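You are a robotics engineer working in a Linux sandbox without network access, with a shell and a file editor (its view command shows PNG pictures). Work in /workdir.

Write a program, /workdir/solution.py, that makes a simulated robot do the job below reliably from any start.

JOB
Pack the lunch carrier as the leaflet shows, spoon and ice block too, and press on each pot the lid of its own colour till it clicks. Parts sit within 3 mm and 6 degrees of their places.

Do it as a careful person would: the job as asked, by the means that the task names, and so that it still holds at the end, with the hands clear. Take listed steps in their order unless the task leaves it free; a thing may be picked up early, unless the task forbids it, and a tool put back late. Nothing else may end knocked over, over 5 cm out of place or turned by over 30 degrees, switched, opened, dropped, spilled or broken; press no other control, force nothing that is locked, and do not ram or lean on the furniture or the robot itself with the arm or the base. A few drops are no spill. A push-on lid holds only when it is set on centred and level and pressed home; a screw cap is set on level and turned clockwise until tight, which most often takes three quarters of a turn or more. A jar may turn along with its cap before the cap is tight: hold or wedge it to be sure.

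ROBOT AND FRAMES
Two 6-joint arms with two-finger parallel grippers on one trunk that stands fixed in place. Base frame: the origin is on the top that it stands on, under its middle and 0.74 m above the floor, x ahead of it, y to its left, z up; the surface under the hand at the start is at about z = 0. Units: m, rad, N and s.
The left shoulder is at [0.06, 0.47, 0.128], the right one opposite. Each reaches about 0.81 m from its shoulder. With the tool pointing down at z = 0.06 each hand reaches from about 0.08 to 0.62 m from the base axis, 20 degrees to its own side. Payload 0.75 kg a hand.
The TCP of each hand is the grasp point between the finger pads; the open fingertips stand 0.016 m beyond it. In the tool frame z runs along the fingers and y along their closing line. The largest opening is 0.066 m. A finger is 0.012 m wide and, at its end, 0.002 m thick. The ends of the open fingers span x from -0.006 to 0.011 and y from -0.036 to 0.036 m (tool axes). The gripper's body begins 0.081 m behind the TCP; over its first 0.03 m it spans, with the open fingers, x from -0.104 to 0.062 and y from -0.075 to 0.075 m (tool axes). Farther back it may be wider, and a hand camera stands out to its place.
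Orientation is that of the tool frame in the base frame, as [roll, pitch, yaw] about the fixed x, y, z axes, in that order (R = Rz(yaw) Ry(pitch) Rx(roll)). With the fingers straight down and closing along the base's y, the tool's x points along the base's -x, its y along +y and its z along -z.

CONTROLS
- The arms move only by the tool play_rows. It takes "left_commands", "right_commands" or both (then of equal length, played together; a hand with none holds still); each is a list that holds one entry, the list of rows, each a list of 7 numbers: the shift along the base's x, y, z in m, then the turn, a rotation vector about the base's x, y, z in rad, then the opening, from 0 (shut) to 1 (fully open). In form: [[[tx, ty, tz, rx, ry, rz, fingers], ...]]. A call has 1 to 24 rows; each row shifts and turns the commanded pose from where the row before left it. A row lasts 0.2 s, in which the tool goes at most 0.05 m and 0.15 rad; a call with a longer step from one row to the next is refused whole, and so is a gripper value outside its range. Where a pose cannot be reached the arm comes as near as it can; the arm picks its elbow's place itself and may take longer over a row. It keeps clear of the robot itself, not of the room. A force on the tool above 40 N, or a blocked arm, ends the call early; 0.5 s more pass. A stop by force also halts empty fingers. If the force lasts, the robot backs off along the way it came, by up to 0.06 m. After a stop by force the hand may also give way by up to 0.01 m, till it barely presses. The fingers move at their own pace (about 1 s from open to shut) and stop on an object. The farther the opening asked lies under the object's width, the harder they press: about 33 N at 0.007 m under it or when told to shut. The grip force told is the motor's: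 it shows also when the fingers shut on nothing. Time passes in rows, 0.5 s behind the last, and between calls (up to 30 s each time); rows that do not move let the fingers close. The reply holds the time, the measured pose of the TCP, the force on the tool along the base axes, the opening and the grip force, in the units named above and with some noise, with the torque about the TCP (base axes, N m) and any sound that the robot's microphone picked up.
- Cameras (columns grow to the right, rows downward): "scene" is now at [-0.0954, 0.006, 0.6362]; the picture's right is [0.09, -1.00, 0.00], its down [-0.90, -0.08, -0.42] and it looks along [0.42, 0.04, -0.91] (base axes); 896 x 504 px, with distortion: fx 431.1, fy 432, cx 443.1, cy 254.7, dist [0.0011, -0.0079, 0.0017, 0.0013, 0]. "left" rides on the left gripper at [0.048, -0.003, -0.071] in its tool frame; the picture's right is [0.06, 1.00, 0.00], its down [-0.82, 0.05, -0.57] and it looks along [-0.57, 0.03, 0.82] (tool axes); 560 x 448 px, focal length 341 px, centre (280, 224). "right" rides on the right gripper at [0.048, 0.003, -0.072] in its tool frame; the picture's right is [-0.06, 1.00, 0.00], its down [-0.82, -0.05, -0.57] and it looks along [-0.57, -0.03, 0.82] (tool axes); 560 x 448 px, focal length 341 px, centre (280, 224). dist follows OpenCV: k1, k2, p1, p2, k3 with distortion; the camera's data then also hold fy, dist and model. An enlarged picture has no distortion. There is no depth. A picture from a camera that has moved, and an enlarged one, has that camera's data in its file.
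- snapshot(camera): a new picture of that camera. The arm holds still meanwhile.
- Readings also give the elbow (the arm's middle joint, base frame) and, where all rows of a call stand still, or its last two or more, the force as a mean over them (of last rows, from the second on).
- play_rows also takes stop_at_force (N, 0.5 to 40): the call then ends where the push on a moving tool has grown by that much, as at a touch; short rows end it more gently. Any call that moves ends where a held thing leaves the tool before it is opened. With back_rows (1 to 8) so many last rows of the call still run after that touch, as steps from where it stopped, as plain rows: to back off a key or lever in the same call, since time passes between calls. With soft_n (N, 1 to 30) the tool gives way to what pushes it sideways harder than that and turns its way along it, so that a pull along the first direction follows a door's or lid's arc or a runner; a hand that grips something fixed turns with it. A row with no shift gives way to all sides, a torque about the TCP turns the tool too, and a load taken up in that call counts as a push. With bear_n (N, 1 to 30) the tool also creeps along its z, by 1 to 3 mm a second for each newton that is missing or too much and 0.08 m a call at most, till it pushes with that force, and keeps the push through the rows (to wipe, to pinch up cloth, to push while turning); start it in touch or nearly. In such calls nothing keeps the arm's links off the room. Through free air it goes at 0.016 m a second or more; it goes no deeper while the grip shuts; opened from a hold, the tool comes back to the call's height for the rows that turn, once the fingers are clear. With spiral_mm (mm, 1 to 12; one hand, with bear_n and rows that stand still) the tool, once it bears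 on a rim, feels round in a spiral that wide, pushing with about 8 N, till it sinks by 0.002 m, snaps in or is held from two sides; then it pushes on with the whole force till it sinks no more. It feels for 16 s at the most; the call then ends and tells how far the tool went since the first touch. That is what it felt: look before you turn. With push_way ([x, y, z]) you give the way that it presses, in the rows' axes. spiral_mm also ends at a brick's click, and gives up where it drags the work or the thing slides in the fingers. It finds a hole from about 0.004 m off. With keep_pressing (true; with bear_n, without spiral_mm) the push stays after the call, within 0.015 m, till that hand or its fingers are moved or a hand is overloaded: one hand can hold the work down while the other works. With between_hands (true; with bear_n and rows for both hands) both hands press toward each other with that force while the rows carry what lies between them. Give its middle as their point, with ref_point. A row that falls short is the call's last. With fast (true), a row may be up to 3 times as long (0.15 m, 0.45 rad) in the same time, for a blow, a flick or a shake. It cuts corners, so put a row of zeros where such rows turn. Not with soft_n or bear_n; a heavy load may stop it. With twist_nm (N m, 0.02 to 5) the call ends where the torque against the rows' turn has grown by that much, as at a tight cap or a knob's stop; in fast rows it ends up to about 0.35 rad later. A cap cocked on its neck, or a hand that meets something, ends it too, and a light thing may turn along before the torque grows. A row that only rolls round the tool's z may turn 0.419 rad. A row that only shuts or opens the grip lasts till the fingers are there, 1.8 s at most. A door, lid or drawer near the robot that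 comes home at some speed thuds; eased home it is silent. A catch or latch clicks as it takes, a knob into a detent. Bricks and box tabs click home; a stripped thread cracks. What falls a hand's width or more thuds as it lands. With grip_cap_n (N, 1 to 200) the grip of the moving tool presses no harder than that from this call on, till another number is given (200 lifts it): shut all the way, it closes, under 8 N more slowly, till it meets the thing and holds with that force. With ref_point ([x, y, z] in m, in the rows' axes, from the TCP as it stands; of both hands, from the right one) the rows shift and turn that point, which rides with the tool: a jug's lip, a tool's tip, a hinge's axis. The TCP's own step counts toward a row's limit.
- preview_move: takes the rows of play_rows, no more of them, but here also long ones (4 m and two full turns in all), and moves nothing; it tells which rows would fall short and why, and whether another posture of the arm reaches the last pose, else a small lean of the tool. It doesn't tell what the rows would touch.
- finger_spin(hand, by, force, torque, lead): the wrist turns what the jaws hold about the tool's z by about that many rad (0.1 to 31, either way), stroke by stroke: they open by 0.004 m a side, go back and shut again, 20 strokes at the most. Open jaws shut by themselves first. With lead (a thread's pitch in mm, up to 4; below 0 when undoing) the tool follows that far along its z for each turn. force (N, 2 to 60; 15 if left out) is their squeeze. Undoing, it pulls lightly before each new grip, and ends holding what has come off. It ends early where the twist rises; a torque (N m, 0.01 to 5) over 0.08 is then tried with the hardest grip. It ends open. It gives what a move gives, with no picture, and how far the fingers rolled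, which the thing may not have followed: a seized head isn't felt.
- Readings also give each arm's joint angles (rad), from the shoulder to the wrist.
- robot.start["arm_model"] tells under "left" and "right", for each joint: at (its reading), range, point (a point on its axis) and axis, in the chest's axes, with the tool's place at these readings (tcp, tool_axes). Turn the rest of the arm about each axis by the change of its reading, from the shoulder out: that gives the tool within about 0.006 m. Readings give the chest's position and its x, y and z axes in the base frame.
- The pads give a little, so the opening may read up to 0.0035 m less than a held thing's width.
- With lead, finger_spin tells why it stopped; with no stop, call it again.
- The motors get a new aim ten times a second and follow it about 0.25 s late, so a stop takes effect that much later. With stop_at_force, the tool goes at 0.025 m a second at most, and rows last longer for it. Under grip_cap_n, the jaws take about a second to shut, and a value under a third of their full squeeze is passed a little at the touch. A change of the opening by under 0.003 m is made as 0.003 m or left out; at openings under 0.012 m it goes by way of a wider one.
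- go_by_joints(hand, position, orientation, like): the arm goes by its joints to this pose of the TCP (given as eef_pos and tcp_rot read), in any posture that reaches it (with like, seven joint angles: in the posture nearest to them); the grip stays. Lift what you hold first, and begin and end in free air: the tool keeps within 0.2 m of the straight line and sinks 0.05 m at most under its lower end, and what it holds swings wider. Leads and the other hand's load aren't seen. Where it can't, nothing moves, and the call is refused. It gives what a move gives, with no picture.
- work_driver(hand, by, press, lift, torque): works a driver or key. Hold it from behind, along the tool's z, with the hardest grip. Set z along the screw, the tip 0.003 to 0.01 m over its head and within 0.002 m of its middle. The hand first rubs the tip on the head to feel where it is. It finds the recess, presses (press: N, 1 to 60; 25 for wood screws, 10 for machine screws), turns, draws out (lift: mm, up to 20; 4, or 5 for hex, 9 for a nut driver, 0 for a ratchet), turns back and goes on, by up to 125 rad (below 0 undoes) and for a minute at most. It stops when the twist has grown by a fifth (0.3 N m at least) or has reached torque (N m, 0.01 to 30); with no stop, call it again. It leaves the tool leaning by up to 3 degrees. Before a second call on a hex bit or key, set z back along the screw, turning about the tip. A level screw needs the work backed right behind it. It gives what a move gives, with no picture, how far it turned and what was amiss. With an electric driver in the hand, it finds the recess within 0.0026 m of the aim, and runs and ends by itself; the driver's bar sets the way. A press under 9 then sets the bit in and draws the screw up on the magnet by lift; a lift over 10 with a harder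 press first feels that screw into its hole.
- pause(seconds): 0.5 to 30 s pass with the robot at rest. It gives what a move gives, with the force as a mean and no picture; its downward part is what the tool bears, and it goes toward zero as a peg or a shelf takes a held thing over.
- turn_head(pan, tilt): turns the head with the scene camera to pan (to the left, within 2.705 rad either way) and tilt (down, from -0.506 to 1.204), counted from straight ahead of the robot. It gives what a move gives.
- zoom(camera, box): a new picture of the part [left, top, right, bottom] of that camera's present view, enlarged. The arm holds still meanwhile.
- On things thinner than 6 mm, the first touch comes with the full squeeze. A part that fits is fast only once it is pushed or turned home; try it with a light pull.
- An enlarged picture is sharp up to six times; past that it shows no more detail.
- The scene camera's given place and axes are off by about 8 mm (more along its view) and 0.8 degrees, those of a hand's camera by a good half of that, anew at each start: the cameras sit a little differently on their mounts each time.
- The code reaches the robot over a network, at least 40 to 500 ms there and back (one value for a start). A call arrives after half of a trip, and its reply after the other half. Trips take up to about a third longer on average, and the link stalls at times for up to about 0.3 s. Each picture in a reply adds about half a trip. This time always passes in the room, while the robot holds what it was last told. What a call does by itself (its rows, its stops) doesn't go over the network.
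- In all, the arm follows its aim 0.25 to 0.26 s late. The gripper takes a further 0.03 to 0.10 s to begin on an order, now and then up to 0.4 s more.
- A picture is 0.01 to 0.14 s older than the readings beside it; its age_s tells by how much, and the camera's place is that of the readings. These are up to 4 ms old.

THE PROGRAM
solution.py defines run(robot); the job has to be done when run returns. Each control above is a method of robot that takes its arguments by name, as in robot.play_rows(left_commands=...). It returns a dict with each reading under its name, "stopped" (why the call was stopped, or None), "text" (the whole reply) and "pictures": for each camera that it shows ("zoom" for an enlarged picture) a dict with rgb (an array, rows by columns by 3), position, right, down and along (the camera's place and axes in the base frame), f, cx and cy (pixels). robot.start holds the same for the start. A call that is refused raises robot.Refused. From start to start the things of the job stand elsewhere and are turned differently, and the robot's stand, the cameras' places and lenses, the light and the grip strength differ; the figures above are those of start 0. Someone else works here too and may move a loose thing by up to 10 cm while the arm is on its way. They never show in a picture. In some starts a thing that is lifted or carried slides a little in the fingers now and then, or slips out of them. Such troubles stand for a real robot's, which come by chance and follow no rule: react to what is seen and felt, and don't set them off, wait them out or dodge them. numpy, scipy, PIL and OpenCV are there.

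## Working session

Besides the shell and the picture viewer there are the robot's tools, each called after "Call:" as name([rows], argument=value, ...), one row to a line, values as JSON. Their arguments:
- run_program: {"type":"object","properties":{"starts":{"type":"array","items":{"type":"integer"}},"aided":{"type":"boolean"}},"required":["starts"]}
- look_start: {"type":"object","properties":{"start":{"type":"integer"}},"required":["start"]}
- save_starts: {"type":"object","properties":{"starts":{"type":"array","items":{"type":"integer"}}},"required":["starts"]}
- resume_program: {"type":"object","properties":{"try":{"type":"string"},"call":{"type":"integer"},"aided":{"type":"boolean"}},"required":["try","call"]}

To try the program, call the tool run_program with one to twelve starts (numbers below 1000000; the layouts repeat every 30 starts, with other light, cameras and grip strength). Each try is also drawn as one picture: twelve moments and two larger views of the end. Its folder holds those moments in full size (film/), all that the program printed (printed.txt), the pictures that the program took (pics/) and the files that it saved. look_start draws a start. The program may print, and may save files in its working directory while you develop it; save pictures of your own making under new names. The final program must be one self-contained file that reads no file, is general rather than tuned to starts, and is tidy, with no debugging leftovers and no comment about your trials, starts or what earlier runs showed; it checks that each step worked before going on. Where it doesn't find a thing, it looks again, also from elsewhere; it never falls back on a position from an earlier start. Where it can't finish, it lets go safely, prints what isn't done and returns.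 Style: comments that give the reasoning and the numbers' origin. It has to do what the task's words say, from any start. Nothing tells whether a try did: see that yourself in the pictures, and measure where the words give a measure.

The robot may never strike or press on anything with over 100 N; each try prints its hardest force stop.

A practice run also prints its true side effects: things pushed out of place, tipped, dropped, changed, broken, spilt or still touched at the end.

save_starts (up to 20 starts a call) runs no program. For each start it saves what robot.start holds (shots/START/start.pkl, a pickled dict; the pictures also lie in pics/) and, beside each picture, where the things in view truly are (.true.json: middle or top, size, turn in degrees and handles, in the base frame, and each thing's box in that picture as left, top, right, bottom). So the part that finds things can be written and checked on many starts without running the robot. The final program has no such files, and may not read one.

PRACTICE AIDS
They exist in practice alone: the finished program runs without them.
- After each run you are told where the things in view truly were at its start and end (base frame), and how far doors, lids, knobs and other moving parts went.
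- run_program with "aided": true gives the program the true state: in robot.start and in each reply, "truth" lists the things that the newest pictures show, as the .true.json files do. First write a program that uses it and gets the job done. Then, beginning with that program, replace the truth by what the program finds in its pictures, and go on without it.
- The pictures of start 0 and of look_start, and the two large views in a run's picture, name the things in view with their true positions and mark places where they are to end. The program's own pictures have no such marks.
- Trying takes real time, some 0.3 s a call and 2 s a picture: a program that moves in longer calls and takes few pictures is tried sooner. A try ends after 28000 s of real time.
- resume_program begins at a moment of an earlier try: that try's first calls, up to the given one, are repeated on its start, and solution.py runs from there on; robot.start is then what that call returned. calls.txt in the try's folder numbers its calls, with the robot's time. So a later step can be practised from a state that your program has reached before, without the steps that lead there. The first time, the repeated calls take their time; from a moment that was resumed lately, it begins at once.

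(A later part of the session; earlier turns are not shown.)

```bash
cd /workdir; wc -l src/*.py; cat src/p7_job.py
```

```text
  148 src/p0_geom.py
  112 src/p1_shapes.py
  203 src/p2_vision.py
   83 src/p3_belief.py
   89 src/p4_find.py
  212 src/p5_plan.py
  106 src/p6_arm.py
  489 src/p7_job.py
 1442 total
# ---------------------------------------------------------------- the job

LID_RISE = 0.0347       # a lid that is home has its underside this far over that of its pot
MOST_TROUBLES = 3       # with one part, before it is given up
HEAD_TILT = 1.07        # shows the whole top and the leaflet's lower half
ON_THE_TOP = spread([0.004, 0.004, 0.0004], [0.004, 0.004, 0.08])       # doubt about a part that stands there
IN_THE_FINGERS = spread([0.003, 0.0005, 0.003], [0.01, 0.06, 0.012])   # tool axes: the pads leave x, z and pitch free


class Part:
    """pose: where it lies loose, if known. seated: its pose in the carrier's frame, once packed."""

    def __init__(self, kind, colour, well=None):
        self.kind, self.colour, self.well = kind, colour, well
        self.shape, self.pose, self.seated = SHAPES[kind], None, None
        self.done, self.troubles = False, 0

    def __str__(self):
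        return f'{self.colour} {self.kind}'


class Job:
    def __init__(self, robot):
        self.robot, self.calibration = robot, Calibration()
        self.arms = {hand: Arm(robot, hand, self.calibration) for hand in SIDE}
        self.calibrated, self.leaflet, self.carrier_known = set(), None, False
        self.parts = []
        self.held = self.grasp = self.in_hand = None      # the part in the fingers; its pose in the tool frame

    # ------------------------------------------------------------ what is where

    def pose_of(self, part):
        return part.pose if part.seated is None else self.calibration.carrier() @ part.seated

    def solids(self, parts):
        return [solid for part in parts if part is not self.held and self.pose_of(part) is not None
                for solid in placed(self.pose_of(part), part.shape.solids)]

    def obstacles(self, but=None):
        solids = self.solids(part for part in self.parts if part is not but)
        if self.carrier_known:
            solids += placed(self.calibration.carrier(), carrier_shape().solids)
        if self.leaflet is not None:
            solids += placed(self.leaflet, LEAFLET.solids)
        return Obstacles(solids)

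    def blockers(self, view, parts):
        """The solids of these parts and of the held one, in the camera's frame."""
        solids = placed(inv(self.calibration.camera(view)), self.solids(parts))
        if self.held and view.camera != 'scene':
            solids += placed(inv(self.calibration.mount(view.camera)) @ self.in_hand, self.held.shape.solids)
        return solids

    def pot_of(self, lid):
        return next(part for part in self.parts if part.kind == 'pot' and part.colour == lid.colour)

    def seat(self, part):
        """Where a part belongs, in the carrier's frame."""
        if part.kind == 'lid':
            pot = self.pot_of(part).seated
            return flat(pot[0, 3], pot[1, 3], wrap(yaw_of(pot), np.pi / 2), PLATE_TOP + LID_RISE)
        return SPOON_SEAT if part.kind == 'spoon' else flat(*WELLS[part.well], 0, PLATE_TOP)

    # ------------------------------------------------------------ seeing

    def scene_view(self):
        return View('scene', self.robot.snapshot(camera='scene')['pictures']['scene'])

    def enlarged(self, view, points):
        pixels = view.pixels(apply(inv(self.calibration.camera(view)), points))
        half = np.maximum(np.ptp(pixels, axis=0) / 2 + 12, view.size / 12)
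        half = np.minimum((half / view.size).max(), 0.5) * view.size
        middle = np.clip((pixels.min(axis=0) + pixels.max(axis=0)) / 2, half, view.size - half)
        frame = [int(round(v)) for v in np.r_[middle - half, middle + half]]
        return View('scene', self.robot.zoom(camera='scene', box=frame)['pictures']['zoom'])

    def fit_carrier(self, view, tries=1):
        """Fits the carrier with all that is packed in it. Returns the fit and the relation it measures."""
        packed = [part for part in self.parts if part.seated is not None]
        lidded = [part.colour for part in packed if part.kind == 'lid']
        members = [Member(carrier_shape([part.well for part in packed]))]
        for part in packed:
            covered = part.kind == 'pot' and part.colour in lidded
            members.append(Member(Shape([], part.shape.solids) if covered else part.shape, part.colour, part.seated))

        def relation(x):
            return inv(self.calibration.camera(view, x)) @ self.calibration.carrier(x)
        blockers = self.blockers(view, [part for part in self.parts if part.seated is None])
        found = best_fit(view, members, *self.calibration.expect(relation), blockers, tries, 0.7)
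        dev('fit', 'carrier', view, members, found, blockers, relation(self.calibration.x))  #DEV
        return found, relation

    def see_carrier(self, view, tries=4):
        """Learns from a view of the carrier. It may have been nudged since the last one."""
        for nudge in (0.0003, 0.004):
            self.calibration.loosen_carrier(nudge)
            found, relation = self.fit_carrier(view, tries)
            if found.share > 0.55 and found.count > 40:
                self.calibration.learn(relation, found)
                return True
        return False

    def find_carrier(self, view):
        yaws = np.arange(0, np.pi, np.pi / 24)
        k, (x, y, _) = rectangle_search(view, self.calibration.camera(view), [flat(0, 0, yaw, PLATE_TOP) for yaw in yaws],
                                        (0.125, 0.102), (0.016, 0.016, 0.016))
        counts = {}
        for yaw in (yaws[k], yaws[k] + np.pi):      # only the wells tell which way round it is
            self.calibration.reset_carrier(flat(x, y, yaw), 0.008)
            counts[yaw] = self.fit_carrier(view)[0].count
        self.calibration.reset_carrier(flat(x, y, max(counts, key=counts.get)), 0.008)
        return self.see_carrier(view)

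    def find_leaflet(self, view):
        """The leaflet faces the robot within some degrees. Its lowest 0.1 m stands out against the wood."""
        camera = self.calibration.camera(view)
        yaws = np.radians(np.arange(-114, -65, 3))
        k, (x, y, _) = rectangle_search(view, camera, [flat(0, 0, yaw) @ BOARD @ flat(0, 0.05) for yaw in yaws],
                                        (0.21, 0.05), (0.014, 0.014, 0))
        found = fit(view, [Member(LEAFLET)], inv(camera) @ flat(x, y, yaws[k]), spread([0.01, 0.01, 0.002], [0.004, 0.004, 0.04]))
        dev('fit', 'leaflet', view, [Member(LEAFLET)], found, [], inv(camera) @ flat(x, y, yaws[k]))  #DEV
        T = camera @ found.pose
        return flat(T[0, 3], T[1, 3], yaw_of(T)) if found.share > 0.35 else None

    def read_leaflet(self, view):
        """The colours of the five wells, read off the leaflet's view from above; None if unclear."""
        board = self.leaflet @ BOARD
        view = self.enlarged(view, apply(board, ring(0.06, 0.045, 0, 0, *np.mean([PLAN[2], PLAN[3]], axis=0))))
        patch_points = np.array([[x, y, 0] for x, y in product(np.linspace(-0.009, 0.009, 5), repeat=2)])
        shifts = np.array([[x, y, 0] for x, y in product(np.arange(-0.02, 0.021, 0.002), repeat=2)])
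        points = shifts[:, None, None] + np.c_[PLAN, np.zeros(5)][:, None] + patch_points
        pixels = view.pixels(apply(inv(self.calibration.camera(view)) @ board, points))
        levels = np.stack([view.sample(pixels, np.minimum(tint(view.rgb, colour), 0.8)).mean(axis=2) for colour in POT_COLOURS], axis=2)
        best = levels[levels.max(axis=2).sum(axis=1).argmax()]
        colours = [POT_COLOURS[k] for k in best.argmax(axis=1)]
        dev('say', 'plan', colours, best.max(axis=1).round(2), np.sort(best, axis=1)[:, -2].round(2))  #DEV
        return colours if len(set(colours)) == 5 and best.max(axis=1).min() > 0.2 else None

    def candidates(self, view, part, least):
        """Poses in which this part would explain a patch of its colour, the best first."""
        camera = self.calibration.camera(view)
        guesses = [guess_pose(view, camera, part.kind, blob) for blob in blobs(view, part.colour)]
        poses = [T for score, T in sorted(guesses, key=lambda guess: -guess[0]) if score > least]
        if part.kind == 'spoon':
            poses = [T if bowl_shows(view, inv(camera) @ T) > 0 else T @ flat(0, 0, np.pi) for T in poses]
        twins = [self.pose_of(other) for other in self.parts if other.colour == part.colour and other.seated is not None]
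        return [T for T in poses if all(np.linalg.norm((T - twin)[:2, 3]) > 0.045 for twin in twins)]

    def survey(self):
        """Finds the carrier, the leaflet and all loose parts, with the arms out of the way. What is
        not found is sought again with the head turned and the arms elsewhere."""
        sought = None
        for pan, tilt, stand in ((0, HEAD_TILT, 0), (0, 0.95, 1), (0.5, 1.1, 1), (-0.5, 1.1, 1), (0, 1.2, 2)):
            for arm in self.arms.values():
                self.park(arm, stand)
            self.robot.turn_head(pan=pan, tilt=tilt)
            view = self.scene_view()
            if sought is None or not self.carrier_known:
                self.carrier_known = (self.carrier_known and self.see_carrier(view, 1)) or self.find_carrier(view)
            if not self.parts:
                self.leaflet = self.find_leaflet(view)
                colours = self.leaflet is not None and self.read_leaflet(view)
                if not colours:
                    continue
                # The leaflet's order: back row of pots, front row, their lids likewise, spoon and ice.
                self.parts = [Part(kind, colour, well) for kind in ('pot', 'lid') for well, colour in enumerate(colours)]
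                self.parts += [Part('spoon', 'pink'), Part('ice block', 'blue', ICE_WELL)]
            if sought is None:
                sought = [part for part in self.parts if part.seated is None and part is not self.held]
            for part in sought:
                part.pose = next(iter(self.candidates(view, part, 0.72 if part.colour in POT_COLOURS else 0.55)), None)
            sought = [part for part in sought if part.pose is None]
            dev('say', 'survey', pan, self.carrier_known, [str(part) for part in sought])  #DEV
            if self.carrier_known and not sought:
                break
        if not (self.carrier_known and self.parts):
            raise Trouble('the carrier or the leaflet was not found')

    def see_fingers(self, view):
        """The fingers' outlines tell how the camera truly sits on the gripper."""
        def relation(x):
            return inv(self.calibration.mount(view.camera, x))
        members = [Member(finger_shape(view.width))]
        found = best_fit(view, members, *self.calibration.expect(relation), tries=8)
        dev('fit', 'fingers', view, members, found, [], relation(self.calibration.x))  #DEV
        if found.share > 0.55:
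            self.calibration.learn(relation, found)
        return found.share > 0.55

    def see_loose(self, view, part):
        """Measures a loose part in a hand's view, where it was or wherever else it shows."""
        blockers = self.blockers(view, [other for other in self.parts if other is not part])
        members = [Member(part.shape, part.colour)]

        def guesses():
            yield part.pose
            yield from self.candidates(view, part, 0.5)
        for guess in guesses():
            def relation(x, standing=flat(guess[0, 3], guess[1, 3], yaw_of(guess))):
                return inv(self.calibration.camera(view, x)) @ standing
            expected, doubt = self.calibration.expect(relation)
            found = fit(view, members, expected, doubt + ON_THE_TOP, blockers)
            dev('fit', str(part), view, members, found, blockers, expected)  #DEV
            if found.share > 0.65 and found.count > 50:
                self.calibration.learn(relation, found, ON_THE_TOP)
                T, period = self.calibration.camera(view) @ found.pose, 2 * np.pi / SYMMETRY[part.kind]
                part.pose = flat(T[0, 3], T[1, 3], yaw_of(part.pose) + wrap(yaw_of(T) - yaw_of(part.pose), period), T[2, 3])
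                return True
        return False

    def see_held(self, view):
        """Measures how the held part sits in the fingers: it may have slid."""
        part, mount = self.held, self.calibration.mount(view.camera)
        to_part = np.eye(6)
        to_part[:3, :3] = to_part[3:, 3:] = self.in_hand[:3, :3].T
        to_part[:3, 3:] = self.in_hand[:3, :3].T @ np.cross(np.eye(3), self.in_hand[:3, 3] - (0.003, 0, 0.01)).T
        members = [Member(part.shape, part.colour)]
        for widen in (1, 5):
            doubt = to_part @ IN_THE_FINGERS @ to_part.T * widen
            found = best_fit(view, members, inv(mount) @ self.in_hand, doubt, tries=2 * widen, enough=0.7)
            dev('fit', 'held ' + str(part), view, members, found, [], inv(mount) @ self.in_hand)  #DEV
            if found.share > 0.55 and found.count > 30:
                self.in_hand = mount @ found.pose
                return
        raise Trouble(f'the {part} is not seen in the fingers')

    def see_packed(self, view, part, seat):
        """A part's pose in the carrier's frame, measured near its seat; None if it is not seen there."""
        carrier = inv(self.calibration.camera(view)) @ self.calibration.carrier()
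        others = [other for other in self.parts if other is not part and not (part.kind == 'lid' and other.colour == part.colour)]
        blockers = self.blockers(view, others) + placed(carrier, carrier_shape().solids[1:])
        members = [Member(part.shape, part.colour)]
        found = best_fit(view, members, carrier @ seat, spread(0.003, 0.05), blockers, 4, 0.7)
        dev('fit', 'packed ' + str(part), view, members, found, blockers, carrier @ seat)  #DEV
        if found.share < 0.55 or found.count < 30:
            return None
        T = inv(carrier) @ found.pose
        if part.kind == 'pot' and abs(T[2, 3] - seat[2, 3]) < 0.004 and lean_of(T) < 0.1:
            # It stands on the well's floor. Knowing that, its place is measured better, for the lid.
            level = flat(T[0, 3], T[1, 3], yaw_of(T), seat[2, 3])
            T = inv(carrier) @ fit(view, members, carrier @ level, spread([0.001, 0.001, 0.0003], [0.003, 0.003, 0.02]), blockers).pose
        return T

    # ------------------------------------------------------------ moving

    def lowest(self, tool):
        """Height of the fingertips, or of what they hold, with the tool at this pose."""
        points = [FINGERTIP] if not self.held else apply(self.in_hand, corners(self.held.shape))
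        return apply(tool, points)[:, 2].min()

    def rise(self, arm):
        """Straight up, till the fingers and what they hold are over everything on the top."""
        lacking = CARRY_HEIGHT - self.lowest(arm.tool)
        if lacking > 0.006:
            arm.go_straight(raised(arm.tool, lacking), 0.015)

    def travel(self, arm, goal):
        """Up, round to over the goal and down to it."""
        self.rise(arm)
        load = apply(self.in_hand, corners(self.held.shape)) if self.held else None
        lacking = max(0, CARRY_HEIGHT - self.lowest(goal))
        arm.go(sweep(self.calibration, arm.hand, arm.tool, raised(goal, lacking), self.obstacles(), max(arm.width, arm.opening), load))
        if lacking > 0.008:
            arm.go_straight(goal, 0.015)

    def park(self, arm, stand=0):
        """Beside the work, where the arm hides least from the head."""
        x, y, z = ((0.33, 0.5, 0.25), (0.16, 0.76, 0.25), (0.3, 0.3, 0.3))[stand]
        side = SIDE[arm.hand]
        goal = tool_pose((x, side * y, z), np.arctan2(side * (y - 0.47), x - 0.06))
        if np.linalg.norm(arm.miss(goal)[:3]) > 0.04:
            self.travel(arm, goal)

    def take_over(self, hand):
        """Clears the way for one arm, and before its first use lets it learn its errors."""
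        arm = self.arms[hand]
        for other in self.arms.values():
            if other is not arm:
                self.park(other)
        if hand not in self.calibrated:
            self.calibrate(arm)
            self.calibrated.add(hand)
        return arm

    def calibrate(self, arm):
        """Views of the carrier from three sides and heights set the joints' errors apart."""
        foot, good, fingers = shoulder(arm.hand)[:2], 0, False
        arm.opening = FULL_OPENING
        for turn, height in ((0, 0.2), (1.2, 0.16), (-1.2, 0.12), (0, 0.15), (0.6, 0.2)):
            middle = self.calibration.carrier()[:2, 3]
            heading = np.arctan2(*(middle - foot)[::-1]) + turn
            out = middle - 0.07 * np.array([np.cos(heading), np.sin(heading)]) - foot
            spot = foot + out * min(1, 0.49 / np.linalg.norm(out))
            self.travel(arm, tool_pose((*spot, height), np.arctan2(*(middle - spot)[::-1])))
            view = arm.look()
            fingers = self.see_fingers(view) or fingers
            good += self.see_carrier(view, 12)
            if fingers and good >= 3:
                return
        raise Trouble(f'the {arm.hand} camera does not make out the carrier')

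    # ------------------------------------------------------------ picking and placing

    def pick(self, arm, part, grasp):
        planned = part.pose
        arm.opening = opening_for(grasp.width)
        self.travel(arm, look_pose(part.pose @ grasp.tool, part.kind))
        # It is measured from afar, and again from just over it in case someone has moved it since.
        for look in range(4):
            before = part.pose
            if not self.see_loose(arm.look(), part):
                raise Trouble(f'the {part} is not where it was')
            change = untwist(inv(planned) @ part.pose)
            if np.hypot(*change[:2]) > 0.035 or abs(change[5]) > 0.35:
                raise Trouble(f'the {part} has moved')
            if look and np.linalg.norm((part.pose - before)[:3, 3]) < 0.003:
                break
            arm.settle(backed_off(part.pose @ grasp.tool, part.kind, 0.008), 0.002)
        goal = part.pose @ grasp.tool
        if arm.feel(goal, 12) and arm.miss(goal)[2] < -0.003:
            raise Trouble(f'the fingers met something at the {part}')
        for _ in range(3):
            miss = arm.miss(goal)
            if abs(miss[2]) > (0.0018 if GRIP_HEIGHT[part.kind] < 0.01 else 0.004) or np.hypot(*miss[:2]) > 0.0025:
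                arm.feel(goal, 12)
        arm.set_opening(0)
        if not self.gripping(arm, grasp):
            raise Trouble(f'the fingers did not shut on the {part}')
        # The pads centre the part and turn it square to them.
        self.held, self.grasp, self.in_hand = part, grasp, inv(grasp.tool)
        self.in_hand[[0, 2], 3] = (inv(arm.tool) @ part.pose)[[0, 2], 3]
        dev('say', 'picked', str(part), arm.width, (arm.miss(goal) * 1e3).round(1))  #DEV
        part.pose = part.seated = None
        self.rise(arm)

    def gripping(self, arm, grasp):
        """The pads give, so the opening reads up to 3.5 mm less than the width between them."""
        return -0.0045 < arm.width - grasp.width < 0.003

    def measure_held(self, arm):
        if not self.gripping(arm, self.grasp):
            raise Trouble(f'the {self.held} slipped out of the fingers')
        view = arm.look()
        self.see_held(view)
        return view

    def release(self, arm):
        """Opens and draws the fingers back along themselves, to where the camera has the part in view."""
        part, self.held = self.held, None
        part.pose = arm.tool @ self.in_hand
        arm.set_opening(opening_for(self.grasp.width))
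        tool = arm.tool
        arm.go(straight(tool, backed_off(tool, part.kind, 0.01), 0.01) + [look_pose(tool, part.kind)], 0.012)

    def set_down(self, arm, spot):
        part = self.held
        self.travel(arm, raised(spot, CARRY_HEIGHT) @ inv(self.in_hand))
        self.measure_held(arm)
        arm.go_straight(raised(spot, 0.025) @ inv(self.in_hand), 0.012)
        arm.feel(raised(spot, -0.006) @ inv(self.in_hand), 7)
        self.release(arm)
        part.pose = spot
        if not self.see_loose(arm.look(), part):
            raise Trouble(f'the {part} does not stand where it was put')

    def insert(self, arm, seat):
        """Lowers the held part onto its seat (carrier's frame), and presses it home if it is a lid."""
        part = self.held
        entry = {'spoon': 0.027, 'lid': PLATE_TOP + 0.044}.get(part.kind, RIM_TOP) - seat[2, 3]

        def goal(height):
            return self.calibration.carrier() @ raised(seat, height) @ inv(self.in_hand)

        def measure():
            if not self.see_carrier(self.measure_held(arm)):
                raise Trouble('the carrier is not where it was')

        self.travel(arm, goal(CARRY_HEIGHT + 0.005 - seat[2, 3]))
        measure()
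        for _ in range(4):
            if np.linalg.norm(arm.miss(goal(entry + 0.018))[:3]) > 0.006:
                arm.go_straight(goal(entry + 0.018), 0.012)
                measure()
            arm.settle(goal(entry + 0.005), 0.0012)
            dev('say', 'hover', (arm.miss(goal(entry + 0.005)) * 1e3).round(1))  #DEV
            if not arm.feel(goal(-0.003), 8):
                arm.feel(goal(-0.005), 8)
            dev('say', 'down', (arm.miss(goal(0)) * 1e3).round(1), arm.force)  #DEV
            # A lid rests 2 mm high till it is pressed. Anything that stops much higher sits on a rim.
            if arm.miss(goal(0))[2] > -0.005:
                break
        else:
            raise Trouble(f'the {part} does not go in')
        part.done = part.kind != 'lid' or self.press(arm)
        self.release(arm)
        self.check_packed(arm, part, seat)

    def check_packed(self, arm, part, seat):
        view = arm.look()
        self.see_carrier(view)
        seen = self.see_packed(view, part, seat)
        dev('say', 'packed', str(part), None if seen is None else (untwist(inv(seat) @ seen) * 1e3).round(1))  #DEV
        if seen is None or not sits_well(seat, seen):
            part.done, part.seated = False, None
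            raise Trouble(f'the {part} does not sit in its place')
        part.seated, part.pose = seen, None

    def press(self, arm):
        """Pushes down, some 4 N more each time, till the lid snaps; tells whether it did. The arm
        yields like a spring, the softer the farther it reaches out."""
        reach = np.linalg.norm(arm.tool[:2, 3] - shoulder(arm.hand)[:2])
        step, snaps, top, pushed = np.array([0, 0, -0.0105 * reach ** 2, 0, 0, 0]), arm.snaps, arm.tool[2, 3], 0
        while arm.snaps == snaps and pushed < 16 and arm.force[2] < 35 and top - arm.tool[2, 3] < 0.008:
            pushed = 0 if arm.play([step / 2, step / 2, 0 * step]) else pushed + 1
            dev('say', 'press', round((top - arm.tool[2, 3]) * 1e3, 1), arm.force, arm.width, arm.snaps - snaps)  #DEV
            if not pushed:
                break
        if pushed:
            arm.play([-step * pushed / 3] * 3)
        return arm.snaps > snaps

    def pack(self, part):
        """One pick and place: to the part's seat, or to a spot from where it can get there."""
        carrier = self.calibration.carrier()
        move = plan_move(self.calibration, part.kind, part.pose, carrier @ self.seat(part), self.obstacles(part))
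        dev('say', 'MOVE', str(part), move.grasp.hand, round(move.cost, 2), round(np.degrees(np.arcsin(move.grasp.tool[2, 0]))), move.target[:3, 3].round(3))  #DEV
        arm = self.take_over(move.grasp.hand)
        self.pick(arm, part, move.grasp)
        if move.target[2, 3] > 0:
            self.insert(arm, inv(carrier) @ move.target)
        else:
            self.set_down(arm, move.target)

    def recover(self):
        """Gets the hands clear, finds everything anew and puts down what is still held."""
        for arm in self.arms.values():
            if self.held and arm.hand == self.grasp.hand and self.gripping(arm, self.grasp):
                continue
            if self.held and arm.hand == self.grasp.hand:
                self.held = None
            if arm.opening == 0:
                arm.set_opening(opening_for(arm.width))
        self.survey()
        if self.held:
            arm, kind = self.arms[self.grasp.hand], self.held.kind
            obstacles, foot = self.obstacles(), shoulder(arm.hand)[:2]
            spots = free_spots(kind, obstacles, lambda x, y: np.hypot(x - 0.3, y - 0.5 * foot[1]), 60)
            self.set_down(arm, min(spots, key=lambda spot: holding_cost(self.calibration, arm.hand, kind, spot, inv(self.in_hand), FULL_OPENING, obstacles)))

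    def next_part(self):
        for part in self.parts:
            if not part.done and part.troubles < MOST_TROUBLES and (part.kind != 'lid' or self.pot_of(part).done):
                return part
        return None

    def do(self):
        astray, part = True, None
        for _ in range(80):
            try:
                if astray:
                    self.recover()
                astray, part = False, self.next_part()
                if part is None:
                    break
                if part.seated is not None:
                    raise Trouble(f'the {part} did not click')
                if part.pose is None:
                    raise Trouble(f'the {part} was not found')
                self.pack(part)
            except (Trouble, self.robot.Refused) as trouble:
                print(trouble)
                dev('say', 'TROUBLE', trouble)  #DEV
                astray = True
                if part:
                    part.troubles += 1
        for arm in self.arms.values():
            self.park(arm)
        missing = [str(part) for part in self.parts if not part.done]
        print('Not done: ' + ', '.join(missing) if missing else 'The carrier is packed.')


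def sits_well(seat, T):
    """The task allows 3 mm and 6 degrees; the measurement may be off by some tenths of a millimetre."""
    error = untwist(inv(seat) @ T)
    return np.hypot(*error[:2]) < 0.0025 and abs(error[2]) < 0.003 and np.linalg.norm(error[3:]) < 0.09


def run(robot):
    Job(robot).do()
```

```bash
cd /workdir; cat src/p6_arm.py
```

```text
# ---------------------------------------------------------------- moving an arm

# Friction makes each joint trail its command by about this angle, whichever way it last crept.
# After a brisk move the arm's momentum has carried it on, and less than half of that is left.
JOINT_PLAY = np.array([0.003, 0.014, 0.009, 0.004, 0.005, 0.004])
BRISK, SLOW = 0.045, 0.006      # lengths of a row


class Arm:
    """Moves the tool to true poses: it undoes the learnt errors and leads each joint by its play."""

    def __init__(self, robot, hand, calibration):
        self.robot, self.hand, self.calibration = robot, hand, calibration
        self.lag, self.opening = np.zeros(6), FULL_OPENING
        self.q, self.snaps = None, 0
        self.read(robot.start)
        # The camera's given place is a constant step away from where the tool's reading puts it.
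        camera = forward(hand, self.q) @ HAND_CAMERA[hand]
        self.picture_offset = robot.start['pictures'][hand]['position'] - camera[:3, 3]

    @property
    def tool(self):
        return self.calibration.true_tool(self.hand, self.q)

    def read(self, reply):
        roll, pitch, yaw = reply[self.hand + '_tcp_rot']
        self.note_reading(pose(rz(yaw) @ ry(pitch) @ rx(roll), reply[self.hand + '_eef_pos']))
        self.width, self.force = reply[self.hand + '_width'], np.array(reply[self.hand + '_contact_force'])
        self.snaps += any(word in reply.get('heard', '') for word in ('snap', 'click'))

    def note_reading(self, T):
        if self.q is not None:
            self.calibration.moved(self.hand, forward(self.hand, self.q), T)
        self.q = inverse(self.hand, T)

    def look(self):
        picture = dict(self.robot.snapshot(camera=self.hand)['pictures'][self.hand])
        picture['position'] = picture['position'] - self.picture_offset
        view = View(self.hand, picture, self.width)
        view.hide_fingers(self.calibration.mount(self.hand))
        before = self.q
        self.note_reading(view.read_pose @ inv(HAND_CAMERA[self.hand]))     # the joints creep on at rest
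        self.lag = np.clip(self.lag + before - self.q, -JOINT_PLAY, JOINT_PLAY)
        return view

    def play(self, rows, **options):
        """Plays rows of shift and turn; tells why they were stopped, if they were."""
        for first in range(0, len(rows), 24):
            commands = [[*map(float, row), self.opening / FULL_OPENING] for row in rows[first:first + 24]]
            reply = self.robot.play_rows(**{self.hand + '_commands': [commands]}, **options)
            self.read(reply)
            if reply['stopped']:
                self.lag = np.zeros(6)      # a stop sets the command to the measured pose
                return reply['stopped']
        return None

    def follow(self, way, step, **options):
        """Goes through these poses in rows no longer than step."""
        q, lag, rows = self.q, self.lag, []
        command, play = forward(self.hand, q + lag), JOINT_PLAY * (1 if step <= SLOW else 0.4)
        for T in way:
            ahead = self.calibration.joints_for(self.hand, T)
            lag = lag + (np.sign(ahead - q) * play - lag) * np.minimum(1, np.abs(ahead - q) / 0.003)
            q = ahead
            for following in straight(command, forward(self.hand, q + lag), step):
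                rows.append(np.r_[following[:3, 3] - command[:3, 3], rotvec(following[:3, :3] @ command[:3, :3].T)])
                command = following
        stopped = self.play(rows + [np.zeros(6)], **options)
        if not stopped:
            self.lag = np.clip(q + lag - self.q, -JOINT_PLAY, JOINT_PLAY)
        dev('move', self.hand, q - self.q, self.miss(way[-1]), len(rows), stopped, self.force)  #DEV
        return stopped

    def go(self, way, step=BRISK):
        """As follow, through free air."""
        stopped = self.follow(way, step)
        if stopped or np.linalg.norm(self.miss(way[-1])[:3]) > 0.04:
            raise Trouble(stopped or f'the {self.hand} arm fell short')

    def go_straight(self, goal, step):
        self.go(straight(self.tool, goal, 0.02), step)

    def feel(self, goal, force):
        """Goes slowly toward a pose till the push grows by this force; tells whether it did."""
        return bool(self.follow(straight(self.tool, goal, 0.02), SLOW, stop_at_force=force))

    def miss(self, goal):
        """Shift and turn, in base axes, that the tool still lacks."""
        tool = self.tool
        return np.r_[goal[:3, 3] - tool[:3, 3], rotvec(goal[:3, :3] @ tool[:3, :3].T)]

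    def settle(self, goal, within):
        """Creeps down to a pose till it is within so much sideways. Each correction also sinks a
        little, so that the shoulder, which has the most play, need not turn back."""
        self.go_straight(raised(goal, 0.006), SLOW)
        for _ in range(6):
            miss = self.miss(goal)
            if np.hypot(*miss[:2]) < within and abs(miss[2]) < 0.004 and np.linalg.norm(miss[3:]) < 0.02:
                break
            self.go_straight(raised(goal, np.clip(-miss[2] - 0.002, -0.001, 0.003)), SLOW)

    def set_opening(self, opening):
        self.opening = opening
        self.play([np.zeros(6)] * 2)
```

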